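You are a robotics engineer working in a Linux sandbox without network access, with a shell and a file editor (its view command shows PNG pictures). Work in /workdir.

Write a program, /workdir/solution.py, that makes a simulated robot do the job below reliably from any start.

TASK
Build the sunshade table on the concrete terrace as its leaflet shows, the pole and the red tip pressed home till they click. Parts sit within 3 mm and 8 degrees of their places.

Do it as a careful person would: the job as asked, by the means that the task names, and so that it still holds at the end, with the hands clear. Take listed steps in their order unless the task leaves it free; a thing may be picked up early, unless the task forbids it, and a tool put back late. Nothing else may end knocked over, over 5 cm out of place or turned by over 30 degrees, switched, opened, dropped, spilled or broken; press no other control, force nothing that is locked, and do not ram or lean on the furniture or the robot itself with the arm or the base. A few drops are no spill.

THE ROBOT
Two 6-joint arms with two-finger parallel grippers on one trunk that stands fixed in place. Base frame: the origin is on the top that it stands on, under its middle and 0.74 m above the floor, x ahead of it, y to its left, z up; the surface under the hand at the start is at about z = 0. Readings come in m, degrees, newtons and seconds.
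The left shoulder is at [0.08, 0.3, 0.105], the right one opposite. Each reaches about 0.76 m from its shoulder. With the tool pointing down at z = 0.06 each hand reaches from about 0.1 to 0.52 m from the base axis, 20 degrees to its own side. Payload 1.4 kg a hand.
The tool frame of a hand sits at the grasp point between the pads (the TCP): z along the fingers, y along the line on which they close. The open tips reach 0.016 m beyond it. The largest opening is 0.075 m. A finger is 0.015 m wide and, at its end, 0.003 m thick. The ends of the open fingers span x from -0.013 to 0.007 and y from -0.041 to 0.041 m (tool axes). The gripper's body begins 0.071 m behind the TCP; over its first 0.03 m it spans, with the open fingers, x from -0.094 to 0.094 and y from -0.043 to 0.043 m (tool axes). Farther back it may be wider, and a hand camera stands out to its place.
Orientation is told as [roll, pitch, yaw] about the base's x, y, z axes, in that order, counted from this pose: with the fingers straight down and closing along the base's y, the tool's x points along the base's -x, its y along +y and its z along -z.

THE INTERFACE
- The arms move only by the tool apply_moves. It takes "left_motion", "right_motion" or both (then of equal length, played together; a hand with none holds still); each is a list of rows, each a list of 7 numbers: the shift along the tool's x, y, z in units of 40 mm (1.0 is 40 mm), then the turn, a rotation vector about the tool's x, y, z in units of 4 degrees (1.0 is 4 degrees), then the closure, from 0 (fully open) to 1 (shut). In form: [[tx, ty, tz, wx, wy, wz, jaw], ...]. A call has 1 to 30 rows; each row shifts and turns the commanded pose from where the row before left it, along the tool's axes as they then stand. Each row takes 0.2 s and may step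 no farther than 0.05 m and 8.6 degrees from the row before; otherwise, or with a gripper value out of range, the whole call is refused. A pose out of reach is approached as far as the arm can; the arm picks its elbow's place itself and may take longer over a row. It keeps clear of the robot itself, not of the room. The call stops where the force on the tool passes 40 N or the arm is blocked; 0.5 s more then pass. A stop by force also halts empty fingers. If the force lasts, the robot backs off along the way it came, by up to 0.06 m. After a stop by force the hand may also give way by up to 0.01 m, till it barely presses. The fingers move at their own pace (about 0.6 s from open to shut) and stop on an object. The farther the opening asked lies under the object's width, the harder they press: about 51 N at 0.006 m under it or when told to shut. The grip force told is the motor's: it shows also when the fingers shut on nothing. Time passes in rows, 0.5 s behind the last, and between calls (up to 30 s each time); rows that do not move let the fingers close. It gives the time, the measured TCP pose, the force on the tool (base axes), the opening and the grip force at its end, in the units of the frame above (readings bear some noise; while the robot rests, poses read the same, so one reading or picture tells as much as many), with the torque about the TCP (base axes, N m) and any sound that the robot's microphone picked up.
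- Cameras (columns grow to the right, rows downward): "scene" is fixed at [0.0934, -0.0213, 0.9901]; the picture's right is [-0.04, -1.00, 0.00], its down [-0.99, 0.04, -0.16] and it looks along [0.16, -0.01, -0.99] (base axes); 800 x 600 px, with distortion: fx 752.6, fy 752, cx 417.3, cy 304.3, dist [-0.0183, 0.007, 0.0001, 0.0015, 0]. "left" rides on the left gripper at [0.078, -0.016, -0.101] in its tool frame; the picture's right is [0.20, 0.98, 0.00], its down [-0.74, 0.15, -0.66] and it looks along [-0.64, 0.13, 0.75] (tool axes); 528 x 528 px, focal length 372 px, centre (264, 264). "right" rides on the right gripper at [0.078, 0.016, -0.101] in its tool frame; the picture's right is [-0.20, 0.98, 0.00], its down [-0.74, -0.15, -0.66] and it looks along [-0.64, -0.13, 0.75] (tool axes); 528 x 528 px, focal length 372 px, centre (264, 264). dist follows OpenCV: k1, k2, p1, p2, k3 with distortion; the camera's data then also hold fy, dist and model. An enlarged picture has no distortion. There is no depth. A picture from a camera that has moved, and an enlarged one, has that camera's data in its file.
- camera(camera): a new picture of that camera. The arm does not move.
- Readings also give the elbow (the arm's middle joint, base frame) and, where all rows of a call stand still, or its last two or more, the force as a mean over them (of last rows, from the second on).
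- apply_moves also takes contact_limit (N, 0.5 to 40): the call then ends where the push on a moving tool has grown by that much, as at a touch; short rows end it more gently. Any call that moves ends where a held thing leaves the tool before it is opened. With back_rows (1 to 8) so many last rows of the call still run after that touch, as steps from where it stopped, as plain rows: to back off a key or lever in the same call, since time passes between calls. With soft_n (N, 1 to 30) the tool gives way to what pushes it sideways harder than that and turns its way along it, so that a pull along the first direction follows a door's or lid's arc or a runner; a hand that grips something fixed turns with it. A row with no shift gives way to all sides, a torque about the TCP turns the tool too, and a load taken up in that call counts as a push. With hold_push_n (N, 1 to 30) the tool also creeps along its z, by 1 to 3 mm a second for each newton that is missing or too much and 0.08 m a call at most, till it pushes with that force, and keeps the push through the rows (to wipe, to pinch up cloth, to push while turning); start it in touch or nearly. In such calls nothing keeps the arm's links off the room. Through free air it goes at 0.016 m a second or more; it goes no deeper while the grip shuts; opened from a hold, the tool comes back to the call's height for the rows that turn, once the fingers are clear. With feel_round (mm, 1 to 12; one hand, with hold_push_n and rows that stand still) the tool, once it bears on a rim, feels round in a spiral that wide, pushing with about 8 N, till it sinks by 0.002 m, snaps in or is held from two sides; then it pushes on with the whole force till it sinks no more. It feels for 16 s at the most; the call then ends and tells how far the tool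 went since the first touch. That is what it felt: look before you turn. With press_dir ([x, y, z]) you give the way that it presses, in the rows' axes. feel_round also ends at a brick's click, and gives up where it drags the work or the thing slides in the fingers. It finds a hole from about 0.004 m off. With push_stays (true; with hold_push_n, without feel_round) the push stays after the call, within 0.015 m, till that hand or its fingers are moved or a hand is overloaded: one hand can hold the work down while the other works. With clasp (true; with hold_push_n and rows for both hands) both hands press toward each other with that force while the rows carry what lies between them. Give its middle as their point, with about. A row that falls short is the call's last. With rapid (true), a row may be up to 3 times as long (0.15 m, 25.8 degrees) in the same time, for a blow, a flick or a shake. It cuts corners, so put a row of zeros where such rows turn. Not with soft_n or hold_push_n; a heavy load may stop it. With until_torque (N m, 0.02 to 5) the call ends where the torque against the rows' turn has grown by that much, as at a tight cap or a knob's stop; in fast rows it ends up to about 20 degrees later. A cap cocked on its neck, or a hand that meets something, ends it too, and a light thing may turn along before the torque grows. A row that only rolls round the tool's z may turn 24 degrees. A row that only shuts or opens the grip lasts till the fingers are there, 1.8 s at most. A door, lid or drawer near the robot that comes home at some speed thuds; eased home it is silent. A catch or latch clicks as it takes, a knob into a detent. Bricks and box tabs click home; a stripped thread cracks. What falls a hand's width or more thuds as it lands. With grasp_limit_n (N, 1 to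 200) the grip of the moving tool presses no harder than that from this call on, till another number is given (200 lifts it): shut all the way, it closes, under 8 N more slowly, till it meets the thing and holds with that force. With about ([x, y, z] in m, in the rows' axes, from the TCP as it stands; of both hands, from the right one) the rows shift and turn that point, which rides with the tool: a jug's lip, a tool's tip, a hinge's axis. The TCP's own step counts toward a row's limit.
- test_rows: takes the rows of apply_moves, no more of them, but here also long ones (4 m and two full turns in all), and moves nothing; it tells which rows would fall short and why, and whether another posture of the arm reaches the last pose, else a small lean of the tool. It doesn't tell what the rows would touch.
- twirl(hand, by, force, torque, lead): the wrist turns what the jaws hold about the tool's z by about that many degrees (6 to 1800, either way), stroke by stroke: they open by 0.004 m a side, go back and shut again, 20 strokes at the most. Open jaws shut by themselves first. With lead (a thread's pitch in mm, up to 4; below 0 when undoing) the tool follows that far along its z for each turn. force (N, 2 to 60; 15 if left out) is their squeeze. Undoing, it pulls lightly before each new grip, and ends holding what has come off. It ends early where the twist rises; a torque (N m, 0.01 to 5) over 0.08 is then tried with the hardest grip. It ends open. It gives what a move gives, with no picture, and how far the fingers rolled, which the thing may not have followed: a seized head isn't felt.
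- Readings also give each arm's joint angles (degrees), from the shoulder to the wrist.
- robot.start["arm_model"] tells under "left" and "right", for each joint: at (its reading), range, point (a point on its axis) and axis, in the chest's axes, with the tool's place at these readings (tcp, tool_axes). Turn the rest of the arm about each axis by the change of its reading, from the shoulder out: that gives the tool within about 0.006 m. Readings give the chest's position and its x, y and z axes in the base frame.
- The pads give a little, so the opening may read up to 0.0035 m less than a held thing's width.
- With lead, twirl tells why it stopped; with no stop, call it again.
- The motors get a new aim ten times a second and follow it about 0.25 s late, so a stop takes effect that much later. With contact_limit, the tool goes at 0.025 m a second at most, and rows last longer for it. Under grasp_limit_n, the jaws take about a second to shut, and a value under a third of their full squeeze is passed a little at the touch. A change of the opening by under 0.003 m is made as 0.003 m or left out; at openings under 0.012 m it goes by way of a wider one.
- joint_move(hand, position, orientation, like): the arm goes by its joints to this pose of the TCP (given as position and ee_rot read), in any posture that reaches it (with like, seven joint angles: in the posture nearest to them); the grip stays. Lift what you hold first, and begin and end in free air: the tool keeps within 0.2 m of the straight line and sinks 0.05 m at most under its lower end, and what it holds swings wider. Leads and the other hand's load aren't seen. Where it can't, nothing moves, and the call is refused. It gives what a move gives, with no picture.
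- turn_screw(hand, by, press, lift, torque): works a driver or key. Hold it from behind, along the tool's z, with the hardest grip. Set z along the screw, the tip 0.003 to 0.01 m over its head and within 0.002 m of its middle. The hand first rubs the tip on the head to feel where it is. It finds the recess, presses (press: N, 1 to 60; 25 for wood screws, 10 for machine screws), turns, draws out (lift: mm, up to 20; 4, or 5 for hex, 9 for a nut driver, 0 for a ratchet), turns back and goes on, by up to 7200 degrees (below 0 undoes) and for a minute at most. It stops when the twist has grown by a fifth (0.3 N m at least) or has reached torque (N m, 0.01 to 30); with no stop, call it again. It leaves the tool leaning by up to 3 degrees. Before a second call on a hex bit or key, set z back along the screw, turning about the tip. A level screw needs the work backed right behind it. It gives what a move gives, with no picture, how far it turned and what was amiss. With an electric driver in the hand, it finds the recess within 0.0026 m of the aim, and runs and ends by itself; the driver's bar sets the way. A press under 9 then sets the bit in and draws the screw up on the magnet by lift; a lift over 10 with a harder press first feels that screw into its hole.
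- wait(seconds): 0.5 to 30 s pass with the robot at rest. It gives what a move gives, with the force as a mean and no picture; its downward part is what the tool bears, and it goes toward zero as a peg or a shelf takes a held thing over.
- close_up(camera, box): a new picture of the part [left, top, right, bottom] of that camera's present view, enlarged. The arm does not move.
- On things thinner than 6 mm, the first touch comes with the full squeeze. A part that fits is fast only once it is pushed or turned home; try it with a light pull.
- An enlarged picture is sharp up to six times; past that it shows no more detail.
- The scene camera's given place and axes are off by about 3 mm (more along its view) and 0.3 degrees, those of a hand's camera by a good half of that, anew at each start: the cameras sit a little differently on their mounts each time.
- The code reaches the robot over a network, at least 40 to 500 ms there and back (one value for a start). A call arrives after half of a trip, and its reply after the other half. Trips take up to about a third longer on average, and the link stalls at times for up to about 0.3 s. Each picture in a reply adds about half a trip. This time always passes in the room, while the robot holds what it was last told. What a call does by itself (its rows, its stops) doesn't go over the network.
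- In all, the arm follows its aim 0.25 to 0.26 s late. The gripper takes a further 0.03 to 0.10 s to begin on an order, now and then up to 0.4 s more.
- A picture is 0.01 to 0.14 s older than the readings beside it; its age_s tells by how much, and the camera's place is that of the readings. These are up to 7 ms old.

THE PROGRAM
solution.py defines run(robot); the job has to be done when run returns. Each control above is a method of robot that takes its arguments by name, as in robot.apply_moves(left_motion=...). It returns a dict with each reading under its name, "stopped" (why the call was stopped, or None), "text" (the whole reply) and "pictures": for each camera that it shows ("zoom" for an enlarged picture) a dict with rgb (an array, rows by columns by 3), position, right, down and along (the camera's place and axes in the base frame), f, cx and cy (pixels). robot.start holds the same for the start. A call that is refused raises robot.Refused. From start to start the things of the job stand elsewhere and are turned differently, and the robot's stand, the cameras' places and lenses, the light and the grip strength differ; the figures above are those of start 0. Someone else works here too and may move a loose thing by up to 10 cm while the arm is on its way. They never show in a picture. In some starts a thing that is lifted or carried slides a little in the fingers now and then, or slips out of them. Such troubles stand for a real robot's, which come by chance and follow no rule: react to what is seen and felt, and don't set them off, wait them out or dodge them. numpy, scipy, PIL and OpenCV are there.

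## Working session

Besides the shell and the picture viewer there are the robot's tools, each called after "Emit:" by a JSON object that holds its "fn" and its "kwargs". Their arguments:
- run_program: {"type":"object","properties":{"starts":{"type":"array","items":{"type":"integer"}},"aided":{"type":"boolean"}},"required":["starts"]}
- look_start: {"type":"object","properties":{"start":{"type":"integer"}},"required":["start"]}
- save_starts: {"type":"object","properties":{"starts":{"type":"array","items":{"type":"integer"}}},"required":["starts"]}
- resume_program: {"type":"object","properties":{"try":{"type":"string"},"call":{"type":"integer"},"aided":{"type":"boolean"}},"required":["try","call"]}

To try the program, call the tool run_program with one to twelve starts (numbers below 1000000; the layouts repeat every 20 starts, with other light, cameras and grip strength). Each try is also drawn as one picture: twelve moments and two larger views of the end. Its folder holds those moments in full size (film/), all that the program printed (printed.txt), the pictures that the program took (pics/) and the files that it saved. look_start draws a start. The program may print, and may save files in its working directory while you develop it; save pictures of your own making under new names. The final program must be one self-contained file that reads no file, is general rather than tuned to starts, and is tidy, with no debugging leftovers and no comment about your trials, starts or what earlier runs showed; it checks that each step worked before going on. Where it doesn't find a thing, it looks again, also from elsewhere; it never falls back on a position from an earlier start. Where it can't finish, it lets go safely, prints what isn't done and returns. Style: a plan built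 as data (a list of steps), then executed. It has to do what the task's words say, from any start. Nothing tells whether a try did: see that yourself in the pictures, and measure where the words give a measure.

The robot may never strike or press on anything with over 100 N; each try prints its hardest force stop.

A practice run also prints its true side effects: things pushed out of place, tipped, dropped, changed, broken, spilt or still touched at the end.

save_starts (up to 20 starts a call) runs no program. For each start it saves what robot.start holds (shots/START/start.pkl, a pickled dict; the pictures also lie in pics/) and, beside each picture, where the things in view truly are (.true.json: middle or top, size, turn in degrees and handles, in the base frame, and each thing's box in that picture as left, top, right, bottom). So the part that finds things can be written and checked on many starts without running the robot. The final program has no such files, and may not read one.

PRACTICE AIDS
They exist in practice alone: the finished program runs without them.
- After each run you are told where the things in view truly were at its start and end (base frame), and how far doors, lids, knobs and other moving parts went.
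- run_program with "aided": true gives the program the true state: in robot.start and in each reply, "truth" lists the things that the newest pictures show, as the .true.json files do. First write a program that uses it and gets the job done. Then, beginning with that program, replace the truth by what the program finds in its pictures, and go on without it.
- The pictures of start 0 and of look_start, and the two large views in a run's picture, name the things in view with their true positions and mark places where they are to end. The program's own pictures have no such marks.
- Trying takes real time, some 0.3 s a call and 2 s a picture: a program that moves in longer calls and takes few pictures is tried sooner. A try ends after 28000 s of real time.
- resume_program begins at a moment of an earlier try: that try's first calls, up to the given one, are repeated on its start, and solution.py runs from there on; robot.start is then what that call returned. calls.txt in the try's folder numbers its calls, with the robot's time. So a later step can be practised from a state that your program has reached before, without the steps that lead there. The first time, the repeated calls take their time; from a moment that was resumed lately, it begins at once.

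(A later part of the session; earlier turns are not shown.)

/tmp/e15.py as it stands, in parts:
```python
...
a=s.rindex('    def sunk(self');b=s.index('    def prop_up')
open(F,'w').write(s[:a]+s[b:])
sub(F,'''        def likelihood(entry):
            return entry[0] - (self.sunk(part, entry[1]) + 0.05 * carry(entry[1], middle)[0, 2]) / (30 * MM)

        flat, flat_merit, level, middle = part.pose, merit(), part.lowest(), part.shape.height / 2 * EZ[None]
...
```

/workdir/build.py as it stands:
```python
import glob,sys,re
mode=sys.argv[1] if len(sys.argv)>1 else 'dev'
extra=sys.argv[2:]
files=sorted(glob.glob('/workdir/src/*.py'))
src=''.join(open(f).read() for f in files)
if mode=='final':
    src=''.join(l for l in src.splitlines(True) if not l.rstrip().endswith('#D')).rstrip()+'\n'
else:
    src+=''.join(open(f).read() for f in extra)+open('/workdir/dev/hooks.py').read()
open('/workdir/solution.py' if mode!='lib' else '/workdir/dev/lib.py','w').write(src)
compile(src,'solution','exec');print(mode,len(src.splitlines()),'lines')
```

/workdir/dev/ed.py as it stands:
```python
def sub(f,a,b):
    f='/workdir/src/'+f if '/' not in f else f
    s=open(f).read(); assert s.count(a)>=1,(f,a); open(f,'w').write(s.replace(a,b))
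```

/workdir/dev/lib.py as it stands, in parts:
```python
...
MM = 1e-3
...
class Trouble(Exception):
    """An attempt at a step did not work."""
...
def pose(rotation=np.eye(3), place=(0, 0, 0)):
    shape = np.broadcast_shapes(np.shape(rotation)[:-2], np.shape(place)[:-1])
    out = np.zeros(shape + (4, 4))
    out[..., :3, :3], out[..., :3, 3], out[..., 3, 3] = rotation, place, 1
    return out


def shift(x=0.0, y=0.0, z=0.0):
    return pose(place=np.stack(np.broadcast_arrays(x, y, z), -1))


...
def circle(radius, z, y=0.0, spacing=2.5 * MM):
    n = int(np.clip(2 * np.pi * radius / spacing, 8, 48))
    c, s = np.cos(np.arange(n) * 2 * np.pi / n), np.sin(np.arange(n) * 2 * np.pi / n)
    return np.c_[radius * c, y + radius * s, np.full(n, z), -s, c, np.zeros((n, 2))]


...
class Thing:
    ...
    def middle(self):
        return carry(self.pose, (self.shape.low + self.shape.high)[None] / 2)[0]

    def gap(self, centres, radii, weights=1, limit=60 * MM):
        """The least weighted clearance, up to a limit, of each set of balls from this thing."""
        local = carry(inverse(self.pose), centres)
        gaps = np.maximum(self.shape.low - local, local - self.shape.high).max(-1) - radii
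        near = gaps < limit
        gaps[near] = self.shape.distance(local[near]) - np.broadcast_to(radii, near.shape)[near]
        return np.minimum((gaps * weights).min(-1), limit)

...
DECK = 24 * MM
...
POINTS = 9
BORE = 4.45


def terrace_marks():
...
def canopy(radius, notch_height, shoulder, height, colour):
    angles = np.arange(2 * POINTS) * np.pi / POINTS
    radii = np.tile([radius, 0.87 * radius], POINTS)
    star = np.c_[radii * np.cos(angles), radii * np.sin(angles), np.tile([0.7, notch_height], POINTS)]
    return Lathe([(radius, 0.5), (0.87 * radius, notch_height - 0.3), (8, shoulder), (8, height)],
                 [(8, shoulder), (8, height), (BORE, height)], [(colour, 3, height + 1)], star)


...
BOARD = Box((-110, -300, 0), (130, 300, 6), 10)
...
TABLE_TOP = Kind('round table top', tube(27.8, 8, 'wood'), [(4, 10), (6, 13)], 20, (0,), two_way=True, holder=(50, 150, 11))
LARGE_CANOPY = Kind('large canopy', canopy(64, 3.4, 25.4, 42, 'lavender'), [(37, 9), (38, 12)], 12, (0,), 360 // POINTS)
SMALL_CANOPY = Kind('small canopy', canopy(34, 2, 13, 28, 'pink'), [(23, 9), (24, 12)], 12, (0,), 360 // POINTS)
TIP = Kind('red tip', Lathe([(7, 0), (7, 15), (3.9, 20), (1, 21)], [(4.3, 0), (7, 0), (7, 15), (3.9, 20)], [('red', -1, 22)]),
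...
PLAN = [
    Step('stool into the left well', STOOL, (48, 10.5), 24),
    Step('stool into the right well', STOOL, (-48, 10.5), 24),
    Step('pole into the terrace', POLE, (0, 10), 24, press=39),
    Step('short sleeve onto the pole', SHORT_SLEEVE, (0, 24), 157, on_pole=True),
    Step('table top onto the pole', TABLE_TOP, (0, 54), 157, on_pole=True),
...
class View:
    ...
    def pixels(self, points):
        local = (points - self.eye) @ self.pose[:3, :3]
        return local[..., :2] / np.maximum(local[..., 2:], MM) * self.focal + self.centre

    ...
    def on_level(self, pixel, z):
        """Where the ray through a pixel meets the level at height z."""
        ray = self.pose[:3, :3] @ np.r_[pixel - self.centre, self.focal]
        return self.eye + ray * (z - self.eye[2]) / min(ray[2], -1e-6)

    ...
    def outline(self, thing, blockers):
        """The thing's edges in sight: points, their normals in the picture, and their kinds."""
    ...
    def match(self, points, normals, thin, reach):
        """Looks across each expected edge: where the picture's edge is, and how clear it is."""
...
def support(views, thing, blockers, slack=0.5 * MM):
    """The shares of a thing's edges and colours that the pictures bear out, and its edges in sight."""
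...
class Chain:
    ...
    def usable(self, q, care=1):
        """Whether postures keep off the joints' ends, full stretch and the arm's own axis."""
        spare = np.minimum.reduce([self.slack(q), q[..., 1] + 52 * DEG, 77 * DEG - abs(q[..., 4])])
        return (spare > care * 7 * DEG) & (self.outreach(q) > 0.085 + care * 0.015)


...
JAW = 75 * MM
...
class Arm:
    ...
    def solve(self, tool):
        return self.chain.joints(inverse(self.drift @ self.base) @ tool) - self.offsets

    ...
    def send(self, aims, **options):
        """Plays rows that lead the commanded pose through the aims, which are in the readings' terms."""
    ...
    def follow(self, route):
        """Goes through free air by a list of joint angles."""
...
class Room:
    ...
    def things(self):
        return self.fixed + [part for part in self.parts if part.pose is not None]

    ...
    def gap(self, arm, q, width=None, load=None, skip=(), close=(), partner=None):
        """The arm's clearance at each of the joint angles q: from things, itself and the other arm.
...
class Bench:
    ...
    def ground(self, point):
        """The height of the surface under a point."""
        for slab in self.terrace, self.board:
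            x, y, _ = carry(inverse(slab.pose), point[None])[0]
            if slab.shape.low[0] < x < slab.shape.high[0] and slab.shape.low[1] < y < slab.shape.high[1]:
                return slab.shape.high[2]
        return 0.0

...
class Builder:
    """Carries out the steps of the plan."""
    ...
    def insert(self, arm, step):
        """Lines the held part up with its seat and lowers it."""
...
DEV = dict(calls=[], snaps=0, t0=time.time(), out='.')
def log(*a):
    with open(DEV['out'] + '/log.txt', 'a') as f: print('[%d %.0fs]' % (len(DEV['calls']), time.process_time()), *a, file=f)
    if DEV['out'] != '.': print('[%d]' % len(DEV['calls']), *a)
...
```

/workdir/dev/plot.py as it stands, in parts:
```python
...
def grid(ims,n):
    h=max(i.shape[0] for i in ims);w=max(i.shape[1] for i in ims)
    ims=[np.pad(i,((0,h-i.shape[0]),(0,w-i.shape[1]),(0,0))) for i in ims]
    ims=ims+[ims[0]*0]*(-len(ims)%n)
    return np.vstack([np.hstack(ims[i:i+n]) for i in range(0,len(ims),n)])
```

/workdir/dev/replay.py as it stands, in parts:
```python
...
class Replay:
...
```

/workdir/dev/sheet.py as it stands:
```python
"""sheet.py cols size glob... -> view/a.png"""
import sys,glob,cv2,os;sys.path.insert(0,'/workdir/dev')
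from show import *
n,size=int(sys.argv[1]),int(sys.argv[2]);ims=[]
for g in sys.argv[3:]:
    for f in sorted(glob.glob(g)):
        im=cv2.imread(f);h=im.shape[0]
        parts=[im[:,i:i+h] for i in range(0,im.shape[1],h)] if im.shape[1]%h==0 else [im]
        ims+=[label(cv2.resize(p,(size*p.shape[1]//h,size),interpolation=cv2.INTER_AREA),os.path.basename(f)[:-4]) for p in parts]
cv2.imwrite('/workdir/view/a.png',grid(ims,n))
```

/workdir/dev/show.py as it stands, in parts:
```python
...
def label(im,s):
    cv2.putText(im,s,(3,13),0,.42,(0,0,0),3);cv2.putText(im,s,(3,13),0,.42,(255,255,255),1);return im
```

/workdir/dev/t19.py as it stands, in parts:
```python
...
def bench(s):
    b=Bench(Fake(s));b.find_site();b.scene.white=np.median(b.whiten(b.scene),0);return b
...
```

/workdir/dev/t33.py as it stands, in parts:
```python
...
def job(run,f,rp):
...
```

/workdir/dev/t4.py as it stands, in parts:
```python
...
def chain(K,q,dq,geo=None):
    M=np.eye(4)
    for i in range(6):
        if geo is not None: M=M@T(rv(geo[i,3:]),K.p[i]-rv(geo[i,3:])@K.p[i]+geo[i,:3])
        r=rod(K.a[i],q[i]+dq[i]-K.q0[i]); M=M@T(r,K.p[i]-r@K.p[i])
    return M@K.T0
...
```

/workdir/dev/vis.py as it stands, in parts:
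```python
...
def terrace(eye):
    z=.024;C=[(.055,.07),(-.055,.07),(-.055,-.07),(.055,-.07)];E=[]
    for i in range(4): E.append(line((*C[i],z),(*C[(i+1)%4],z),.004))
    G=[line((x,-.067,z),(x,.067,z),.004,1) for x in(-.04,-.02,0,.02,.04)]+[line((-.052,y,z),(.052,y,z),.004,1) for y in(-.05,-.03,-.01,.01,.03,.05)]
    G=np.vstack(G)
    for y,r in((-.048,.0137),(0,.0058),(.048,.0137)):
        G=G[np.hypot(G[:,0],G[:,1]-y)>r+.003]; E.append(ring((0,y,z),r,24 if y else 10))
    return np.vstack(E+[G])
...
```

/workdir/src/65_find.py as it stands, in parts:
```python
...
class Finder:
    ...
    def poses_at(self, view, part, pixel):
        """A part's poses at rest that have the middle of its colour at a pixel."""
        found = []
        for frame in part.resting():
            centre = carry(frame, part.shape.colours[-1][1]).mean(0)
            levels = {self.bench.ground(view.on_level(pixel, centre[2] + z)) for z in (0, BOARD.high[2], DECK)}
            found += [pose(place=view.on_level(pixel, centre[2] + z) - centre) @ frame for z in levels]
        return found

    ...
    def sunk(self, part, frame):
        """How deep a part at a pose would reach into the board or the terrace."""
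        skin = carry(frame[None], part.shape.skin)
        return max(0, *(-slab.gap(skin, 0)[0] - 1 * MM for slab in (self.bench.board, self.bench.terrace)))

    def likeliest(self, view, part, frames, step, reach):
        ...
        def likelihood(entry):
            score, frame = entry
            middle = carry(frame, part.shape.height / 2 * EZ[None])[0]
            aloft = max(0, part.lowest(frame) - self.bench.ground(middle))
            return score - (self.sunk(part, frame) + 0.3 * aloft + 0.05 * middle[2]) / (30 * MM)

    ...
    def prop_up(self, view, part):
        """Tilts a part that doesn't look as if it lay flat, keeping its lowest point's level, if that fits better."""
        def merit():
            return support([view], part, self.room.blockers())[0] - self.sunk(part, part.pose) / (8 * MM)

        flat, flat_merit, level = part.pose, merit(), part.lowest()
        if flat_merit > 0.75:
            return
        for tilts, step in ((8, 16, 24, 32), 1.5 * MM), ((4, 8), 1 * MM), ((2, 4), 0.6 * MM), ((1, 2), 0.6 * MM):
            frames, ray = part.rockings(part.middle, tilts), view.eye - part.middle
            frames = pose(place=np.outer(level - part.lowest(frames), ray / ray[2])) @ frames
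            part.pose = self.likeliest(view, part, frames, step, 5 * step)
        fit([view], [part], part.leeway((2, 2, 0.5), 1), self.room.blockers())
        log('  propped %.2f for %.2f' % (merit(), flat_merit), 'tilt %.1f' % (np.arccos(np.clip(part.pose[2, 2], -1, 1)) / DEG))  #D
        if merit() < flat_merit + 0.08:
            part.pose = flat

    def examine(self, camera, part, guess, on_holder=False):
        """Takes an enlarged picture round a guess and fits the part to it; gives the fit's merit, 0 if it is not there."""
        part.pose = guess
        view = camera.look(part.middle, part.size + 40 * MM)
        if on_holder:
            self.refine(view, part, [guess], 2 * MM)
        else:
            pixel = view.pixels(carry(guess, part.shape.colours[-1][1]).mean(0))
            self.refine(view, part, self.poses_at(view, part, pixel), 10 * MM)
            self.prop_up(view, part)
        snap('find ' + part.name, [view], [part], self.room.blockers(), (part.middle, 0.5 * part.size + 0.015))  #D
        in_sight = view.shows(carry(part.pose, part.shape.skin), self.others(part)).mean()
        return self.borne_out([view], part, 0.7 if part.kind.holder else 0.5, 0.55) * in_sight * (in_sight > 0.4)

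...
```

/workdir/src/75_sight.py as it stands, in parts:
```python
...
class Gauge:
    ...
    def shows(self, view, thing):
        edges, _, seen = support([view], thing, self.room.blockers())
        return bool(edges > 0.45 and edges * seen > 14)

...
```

```bash
cd /workdir; cat > /tmp/e16.py <<'EOF'
import sys;sys.path.insert(0,'/workdir/dev')
from ed import sub
K='src/25_kit.py'
sub(K,"BORE = 4.45\n","BORE = 4.45\nHUB = 8.95\n")
sub(K,"(8, shoulder), (8, height)","(HUB, shoulder), (HUB, height)")
sub(K,"canopy(64, 3.4, 25.4, 42,","canopy(64, 3.4, 25.6, 42.3,")
sub(K,"canopy(34, 2, 13, 28,","canopy(34, 2, 13.5, 28.3,")
EOF
python3 /tmp/e16.py; python3 build.py lib; cat >> dev/show.py <<'EOF'
def dots(v,t,blockers,size=300):
    """outline coloured by support: green good, blue weak, black none"""
    norm=lambda x:np.linalg.norm(x,axis=-1)
    pts,n,thin=v.outline(t,blockers)
    allowed=np.maximum(.8,.0004*v.focal/norm(pts-v.eye));seen,m=v.match(pts,n,thin,int(np.median(allowed))+2)
    ok=np.minimum(2*m,1)*(norm(seen-v.pixels(pts))<allowed)
    c=v.pixels(t.middle);r=.47*t.size*v.focal/norm(t.middle-v.eye);k=size/(2*r);o=c-r
    im=cv2.warpAffine(v.rgb[...,::-1].copy(),np.array([[k,0,-o[0]*k],[0,k,-o[1]*k]]),(size,size),flags=cv2.INTER_CUBIC)
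    for u,g in zip((v.pixels(pts)-o)*k,ok): cv2.circle(im,tuple(int(x) for x in np.round(u*16)),22,(0,255,0) if g>.7 else (255,128,0) if g>.1 else (255,255,255),-1,cv2.LINE_AA,4)
    return label(im,'%.2f'%ok.mean())
EOF
cat > /tmp/t2.py <<'EOF'
import sys;sys.path.insert(0,'dev')
sys.argv=['x']
import t33,lib
from lib import *
from show import *
ims={}
def snap(tag,views,things,blockers,crop=None):
    if ('tip' in tag or 'stool' in tag) and support(views,things[0],blockers)[0]>.5: ims.setdefault(tag,[]).append(dots(views[0],things[0],blockers))
lib.snap=snap;lib.log=lambda *a:print(*a) if a[0]=='  at' and a[1] in('stool','red tip') else 0
for s in 12,6,1,2,15:
    run='runs/021_start%d'%s;t33.job(run,sorted(t33.glob.glob(run+'/state/*_attempt.pkl'))[0],t33.Replay(run))
cv2.imwrite('view/a.png',grid(sum(ims.values(),[]),5))
EOF
python3 /tmp/t2.py
```

```text
lib 2163 lines
== runs/021_start12 67
  at stool [ -43.  -186.9   24.5] tilt 0.7 
  at stool [-100.   140.9   24.5] tilt 0.4 
  at red tip [-79.8 221.   13. ] tilt 88.8 
12 s
== runs/021_start6 72
  at stool [ -85.9 -230.9   24.6] tilt 1.1 err [-0.1  0.1 -0.4] true tilt 0
  at stool [-97.1 -78.1  24.5] tilt 0.8 err [-0.1  0.  -0.5] true tilt 0
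  at red tip [139.8 266.7   7. ] tilt 89.4 err [ 0.  -0.4  0. ] true tilt 90
18 s
== runs/021_start1 69
  at stool [-95.9 121.   24.5] tilt 0.3 
  at stool [-138.4  -38.6   13.1] tilt 86.6 
  at red tip [-89.3 258.5  13. ] tilt 90.2 
15 s
== runs/021_start2 87
  at stool [-89.2  14.8  24.5] tilt 1.0 
  at stool [-105.   172.8   18.6] tilt 0.9 
  at red tip [-126.4  -47.6    7. ] tilt 89.6 
15 s
== runs/021_start15 67
  at stool [-102.1  -46.5   18.6] tilt 0.5 
  at stool [-136.8   48.9   13.1] tilt 85.3 
  at red tip [-108.7  191.5   13. ] tilt 90.6 
16 s
```

View /workdir/view/a.png

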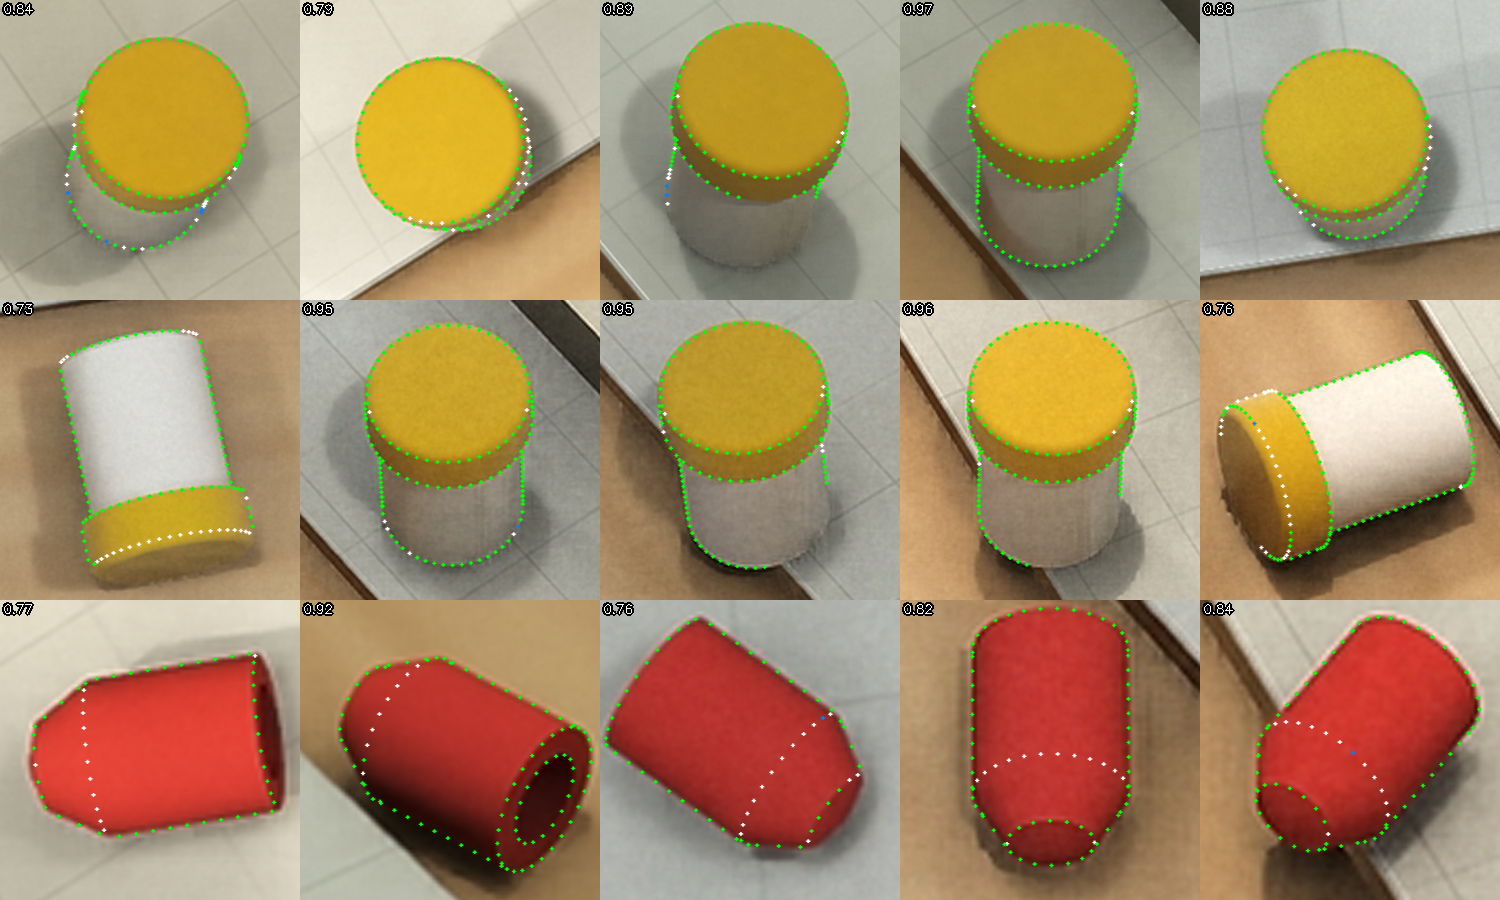

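```bash
cd /workdir; cat > /tmp/e17.py <<'EOF'
import sys;sys.path.insert(0,'/workdir/dev')
from ed import sub
F='src/65_find.py'
sub(F,"""            levels = {self.bench.ground(view.on_level(pixel, centre[2] + z)) for z in (0, BOARD.high[2], DECK)}
            found += [pose(place=view.on_level(pixel, centre[2] + z) - centre) @ frame for z in levels]
""","""            levels = [self.bench.ground(view.on_level(pixel, centre[2] + z)) for z in (0, BOARD.high[2], DECK)]
            found += [pose(place=view.on_level(pixel, centre[2] + z) - centre) @ frame for z in {*levels[:2], max(levels)}]
""")
sub(F,"(self.sunk(part, frame) + 0.3 * aloft + 0.05 * middle[2]) / (30 * MM)","(self.sunk(part, frame) + 0.1 * aloft + 0.02 * middle[2]) / (12 * MM)")
EOF
python3 /tmp/e17.py; python3 build.py lib; for s in 17 2 14 15; do python3 dev/t33.py runs/021_start$s 2>&1 | grep -v "support\|cut\|terrace" | cut -c1-110; done; python3 dev/t33.py runs/021_start15:0453; cat /tmp/a.txt /tmp/b.txt | grep runs
```

```text
lib 2163 lines
== runs/021_start17 70
[72]   at large canopy [  48.9 -166.1   29.3] tilt 0.1 
[72]   propped 0.19 for 0.24 tilt 1.1
[72]   MISSING small canopy
[72]   at round table top [ 49.9 150.   15.1] tilt 0.1 
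[72]   at stool [ -48.4 -102.3   24.6] tilt 1.1 
[72]   at stool [-146.9   42.8   13.2] tilt 84.5 
[72]   at short blue sleeve [-95.  120.2  21. ] tilt 0.1 
[72]   propped 0.53 for 0.20 tilt 57.9
[72]   propped 0.55 for 0.36 tilt 5.8
[72]   propped 0.33 for 0.45 tilt 101.9
[72]   propped 0.40 for 0.38 tilt 84.8
[72]   at long pink sleeve [-124.4 -216.3   19.2] tilt 57.9 
[72]   propped 0.81 for 0.60 tilt 105.3
[72]   at red tip [-120.7  270.5    7.5] tilt 105.3 
[72]   at bamboo pole [ 55.1 242.2  83.4] tilt 0.3 
17 s
== runs/021_start2 87
[89]   at large canopy [  49.4 -165.5   28.1] tilt 0.2 
[89]   at small canopy [  67.3 -293.4   21.3] tilt 0.4 
[89]   at round table top [ 50.1 150.1  15.1] tilt 0.2 
[89]   at stool [-89.2  14.8  24.5] tilt 1.0 
[89]   at stool [-107.2  168.8   24.6] tilt 1.1 
[89]   at short blue sleeve [ 35.9 315.1  14.9] tilt 0.1 
[89]   at long pink sleeve [-124.3  244.    25. ] tilt 0.0 
[89]   at red tip [-126.4  -47.6    7. ] tilt 89.6 
[89]   at bamboo pole [ 54.9 242.1  83.4] tilt 0.2 
14 s
== runs/021_start14 75
[76]   at large canopy [  52.  -195.9   27.1] tilt 0.3 err [0.9 1.1 0.1] true tilt 0
[76]   at small canopy [ -93.5 -273.6   22. ] tilt 2.4 err [0.3 2.4 2. ] true tilt 2
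[76]   at round table top [ 49.9 150.2  15.1] tilt 0.2 err [-0.   0.2  0.1] true tilt 0
[76]   at stool [-107.3   -0.6   24.5] tilt 1.1 err [-0.3  0.4 -0.5] true tilt 0
[76]   at stool [-124.2 -110.7   18.5] tilt 1.3 err [-0.2  0.4 -0.5] true tilt 0
[76]   at short blue sleeve [-103.1  132.2   20.9] tilt 0.1 err [-0.   0.2 -0.1] true tilt 0
[76]   at long pink sleeve [-94.1 312.2  25. ] tilt 0.1 err [0.  0.3 0. ] true tilt 0
[76]   at red tip [-13.8 195.4  13. ] tilt 88.9 err [0.3 0.4 0. ] true tilt 90
[76]   at bamboo pole [ 55.4 242.1  83.5] tilt 0.2 err [ 0.5  0.1 -0.5] true tilt 0
10 s
== runs/021_start15 67
[68]   at large canopy [  49.2 -165.9   28.5] tilt 0.2 
[68]   propped 0.59 for 0.66 tilt 16.5
[68]   at small canopy [ -91.2 -290.7   18.8] tilt 8.3 
[68]   at round table top [ 50.  150.   15.1] tilt 0.1 
[68]   at stool [-104.1  -50.2   24.5] tilt 0.9 
[68]   at stool [-136.8   48.9   13.1] tilt 85.3 
[68]   at short blue sleeve [102.  295.1  21. ] tilt 0.3 
[68]   at long pink sleeve [-69.9 294.1  31. ] tilt 0.1 
[68]   at red tip [-108.7  191.5   13. ] tilt 90.6 
[68]   at bamboo pole [ 55.1 242.2  83.4] tilt 0.2 
14 s
== runs/021_start15 453
[457] terrace [-0.1  0.   0. ] 0.0 deg 0.99 406
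[457]   support round table top 0.26 0.96 101
[457]   propped 0.98 for 0.38 tilt 27.3
[457]   support round table top 0.98 0.93 95
[457]   at round table top [ 41.7 144.5  21.2] tilt 27.3 
2 s
runs/021_start18 1216
runs/021_start14 1151
runs/021_start5 1008
runs/021_start8 777
runs/021_start12 827
runs/021_start2 838
runs/021_start1 735
runs/021_start19 887
```

```bash
cd /workdir; cat > dev/drop.py <<'EOF'

# practice only: lets each part go once, early on its way, to exercise the recovery
_insert = Builder.insert
def _dropping_insert(self, arm, step):
    done = DEV.setdefault('dropped', set())
    rng = DEV.setdefault('rng', np.random.default_rng(int(abs(self.bench.terrace.pose[0, 3]) * 1e7)))
    if step.name in done or step is PLAN[1]: return _insert(self, arm, step)
    done.add(step.name)
    for _ in range(20):
        goal = shift(*rng.uniform(-.025, .025, 2), rng.uniform(0, .025)) @ arm.tool
        q = arm.solve(goal)
        if arm.chain.usable(q, .3) and self.room.gap(arm, q[None])[0] > 8 * MM:
            arm.follow([arm.q, q]); break
    log('DROP', arm.held.name, arm.held.middle / MM)
    arm.closure = np.clip(1 - (arm.width + 8 * MM) / JAW, 0, 1)
    with suppress(Trouble): arm.send([arm.aim] * 4)
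    arm.closure = 1.0
    with suppress(Trouble): arm.send([arm.aim])
    raise Trouble('let go on purpose')
Builder.insert = _dropping_insert
EOF
timeout 550 python3 dev/t32.py runs/021_start12 runs/021_start2 runs/021_start18 runs/021_start17 runs/021_start6 2>&1 | cut -c1-140
```

```text
021_start12 96 stool prior 0.2 fit 1.3 true 2 err [ 0.7  0.6 -0.8] views 1  
021_start12 170 stool prior 0.2 fit 0.9 true 1 err [-0.1 -0.3 -0.5] views 1  
021_start12 244 bamboo pole prior 0.1 fit 3.3 true 3 err [-0.1  0.4 -1.8] views 1  <<<<
021_start12 320 short blue sleeve prior 0.3 fit 1.1 true 1 err [-0.4  0.1 -1. ] views 1  
021_start12 409 round table top prior 0.5 fit 0.1 true 0 err [-0.4 -0.2 -0.1] views 1  
021_start12 491 long pink sleeve prior 0.2 fit 0.6 true 0 err [ 0.1 -0.5 -0.6] views 1  
021_start12 577 large canopy prior 0.3 fit 0.8 true 1 err [ 2.4  0.1 -0.1] views 2  <<<<
021_start12 652 small canopy prior 0.4 fit 0.4 true 1 err [-0.3 -1.2  0.2] views 1  
021_start12 746 red tip prior 0.5 fit 4.1 true 5 err [ 0.4 -0.2 -0.2] views 1 wants another view 
/021_start2 121 stool prior 0.3 fit 0.7 true 1 err [ 0.2 -0.6 -1. ] views 1  
/021_start2 187 stool prior 0.2 fit 1.4 true 1 err [ 0.6 -0.4 -1.3] views 1  
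/021_start2 263 bamboo pole prior 0.2 fit 0.5 true 1 err [ 0.   0.5 -1.4] views 1  
/021_start2 351 short blue sleeve prior 0.2 fit 1.1 true 2 err [ 0.  -0.1  0.1] views 1  
/021_start2 435 round table top prior 0.0 fit 0.5 true 0 err [-0.3 -0.9 -0.6] views 2  
/021_start2 511 long pink sleeve prior 0.0 fit 1.2 true 1 err [-0.6 -0.1 -0.3] views 1  
/021_start2 586 large canopy prior 0.2 fit 0.6 true 1 err [-1.3  1.5 -1.3] views 2  
/021_start2 667 small canopy prior 0.4 fit 0.4 true 0 err [ 0.1 -0.5 -0.3] views 2  
/021_start2 773 red tip prior 0.1 fit 0.4 true 0 err [ 0.1 -0.2  0. ] views 1  
021_start18 107 stool prior 0.1 fit 0.4 true 2 err [ 0.5  0.2 -1.1] views 1  
021_start18 185 stool prior 0.6 fit 2.8 true 3 err [ 0.1 -0.  -0.9] views 1  
021_start18 240 bamboo pole prior 0.3 fit 0.5 true 0 err [ 0.1 -0.1 -0.1] views 1  
021_start18 323 short blue sleeve prior 0.1 fit 1.2 true 1 err [ 0.4 -0.2  0.5] views 1  
021_start18 399 round table top prior 0.7 fit 0.6 true 1 err [0.2 0.1 0.1] views 2  
021_start18 483 long pink sleeve prior 0.1 fit 1.5 true 2 err [-0.4 -0.4 -1.4] views 2  
021_start18 572 large canopy prior 0.7 fit 0.5 true 0 err [-1.8  1.5 -0.3] views 2  
021_start18 635 small canopy prior 0.3 fit 0.3 true 0 err [ 1.   1.6 -0.1] views 2  
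021_start18 737 red tip prior 0.5 fit 2.7 true 2 err [-0.8  0.6 -0.5] views 1  
021_start18 773 red tip prior 0.5 fit 3.8 true 5 err [-0.4  0.6 -0.2] views 1  
021_start18 897 red tip prior 0.2 fit 0.8 true 0 err [-0.  -0.9 -0.5] views 1  
021_start18 949 red tip prior 0.1 fit 2.2 true 2 err [ 0.5 -0.8  0.3] views 1  
021_start18 1075 red tip prior 0.1 fit 1.2 true 1 err [-0.1  0.7 -0.8] views 1  
021_start18 1128 red tip prior 0.4 fit 0.3 true 0 err [-0.4  0.5 -0.5] views 1 wants another view 
021_start17 164 stool prior 0.2 fit 0.6 true 2 err [-0.5  0.4 -0.6] views 1  
021_start17 283 stool prior 0.2 fit 10.4 true 9 err [ 0.9 -0.1 -0.1] views 1  
021_start17 372 bamboo pole prior 0.5 fit 2.9 true 3 err [-0.2 -0.3 -0.6] views 1  
021_start17 459 short blue sleeve prior 0.6 fit 1.2 true 1 err [ 0.6  0.3 -0.6] views 1  
021_start17 561 round table top prior 0.7 fit 1.1 true 1 err [ 0.1 -0.8 -0.7] views 2  
021_start17 653 long pink sleeve prior 0.1 fit 5.1 true 5 err [-0.4  0.2 -0.4] views 1  
021_start17 731 large canopy prior 0.1 fit 0.6 true 1 err [-2.1  1.4 -1.6] views 2  <<<<
021_start17 844 small canopy prior 0.1 fit 0.7 true 0 err [-0.6 -0.7 -0. ] views 1  
/021_start6 110 stool prior 0.4 fit 0.7 true 1 err [-0.2  0.4 -0.4] views 1  
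/021_start6 184 stool prior 0.7 fit 0.9 true 1 err [0.2 0.1 0. ] views 1  
/021_start6 242 bamboo pole prior 0.4 fit 3.8 true 4 err [ 1.2 -1.4  0.3] views 1  
```

```bash
cd /workdir; python3 - <<'EOF'
import sys;sys.path.insert(0,'/workdir/dev')
from ed import sub
F='src/65_find.py'
sub(F,"if merit() < flat_merit + 0.08:","if merit() < max(flat_merit + 0.08, 0.65):")
sub(F,"0.7 if part.kind.holder else 0.5, 0.55)","0.7 if part.kind.holder else 0.55, 0.5)")
EOF
python3 build.py lib; rm -rf view/snap; V=1 SNAP=1 python3 dev/t32.py runs/021_start12:0746 runs/021_start18:1128 runs/021_start2:0773 2>&1 | cut -c1-250;  python3 dev/sheet.py 4 380 'view/snap/*line*'
```

```text
lib 2163 lines
[746]   support red tip 0.90 0.71 54
[746]   in hand [-0.1 -0.   0. ] [-0.3 -0.   0.1] width 13.3
[746]   scores [(-1, 533), (0, 500), (-2, 488), (-3, 474), (1, 463), (-6, 456), (-5, 443), (6, 431), (4, 428), (-4, 426), (-7, 420), (5, 412), (-8, 408), (2, 407), (3, 372), (8, 334), (7, 331)]
[746]   line up [ 1.6 -2.5 13.3] tilt [-1.4 -3.8] drift [ 0.3 -2.2  1.4] ways [-107.3] [[92, 80], [86, 50]]
021_start12 746 red tip prior 0.5 fit 4.1 true 5 err [ 0.4 -0.2 -0.2] views 1 wants another view 
[1128]   support red tip 0.97 0.81 52
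[1128]   in hand [-0.1  0.   0.2] [0.1 0.1 0.2] width 13.1
[1128]   scores [(-1, 701), (0, 695), (1, 612), (-2, 609), (-3, 539), (3, 536), (2, 530), (-4, 522), (4, 498), (-6, 475), (-7, 470), (5, 470), (-8, 465), (-5, 458), (6, 415), (7, 384), (8, 364)]
[1128]   line up [ 1.7  0.5 13. ] tilt [-0.3 -0. ] drift [1.4 0.9 0.9] ways [156.8] [[90, 63], [89, 83]]
021_start18 1128 red tip prior 0.4 fit 0.3 true 0 err [-0.4  0.5 -0.5] views 1 wants another view 
[773]   support red tip 0.84 0.24 34
[773]   in hand [-0.1 -0.1  0.2] [-0.   0.   0.1] width 13.2
[773]   scores [(0, 748), (-1, 726), (-2, 651), (1, 644), (2, 579), (-3, 537), (3, 525), (-4, 502), (-5, 484), (-6, 467), (4, 438), (7, 437), (8, 414), (-7, 400), (5, 395), (6, 374), (-8, 323)]
[773]   line up [-1.8  0.8 11.5] tilt [-0.4  0.1] drift [-1.4  0.1  0. ] ways [162.6  96.3] [[88, 75], [100, 82]]
/021_start2 773 red tip prior 0.1 fit 0.4 true 0 err [ 0.1 -0.2  0. ] views 1  
```

View /workdir/view/a.png

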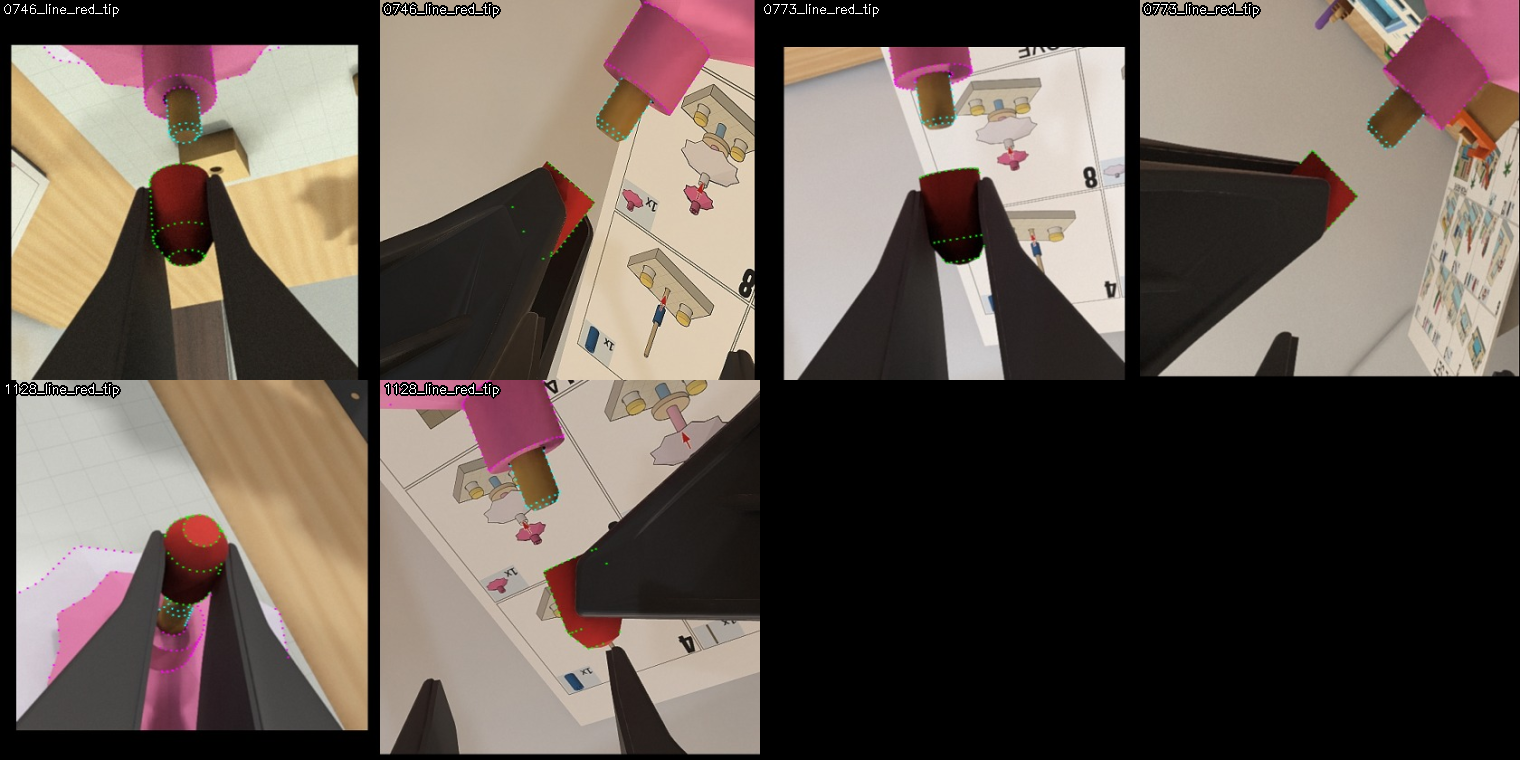

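```bash
cd /workdir; sed -i 's/edges > 0.45 and edges \* seen > 14/edges > 0.5 and edges * seen > 11/' src/75_sight.py; python3 build.py lib; python3 build.py dev dev/drop.py
```

```text
lib 2163 lines
dev 2183 lines
```

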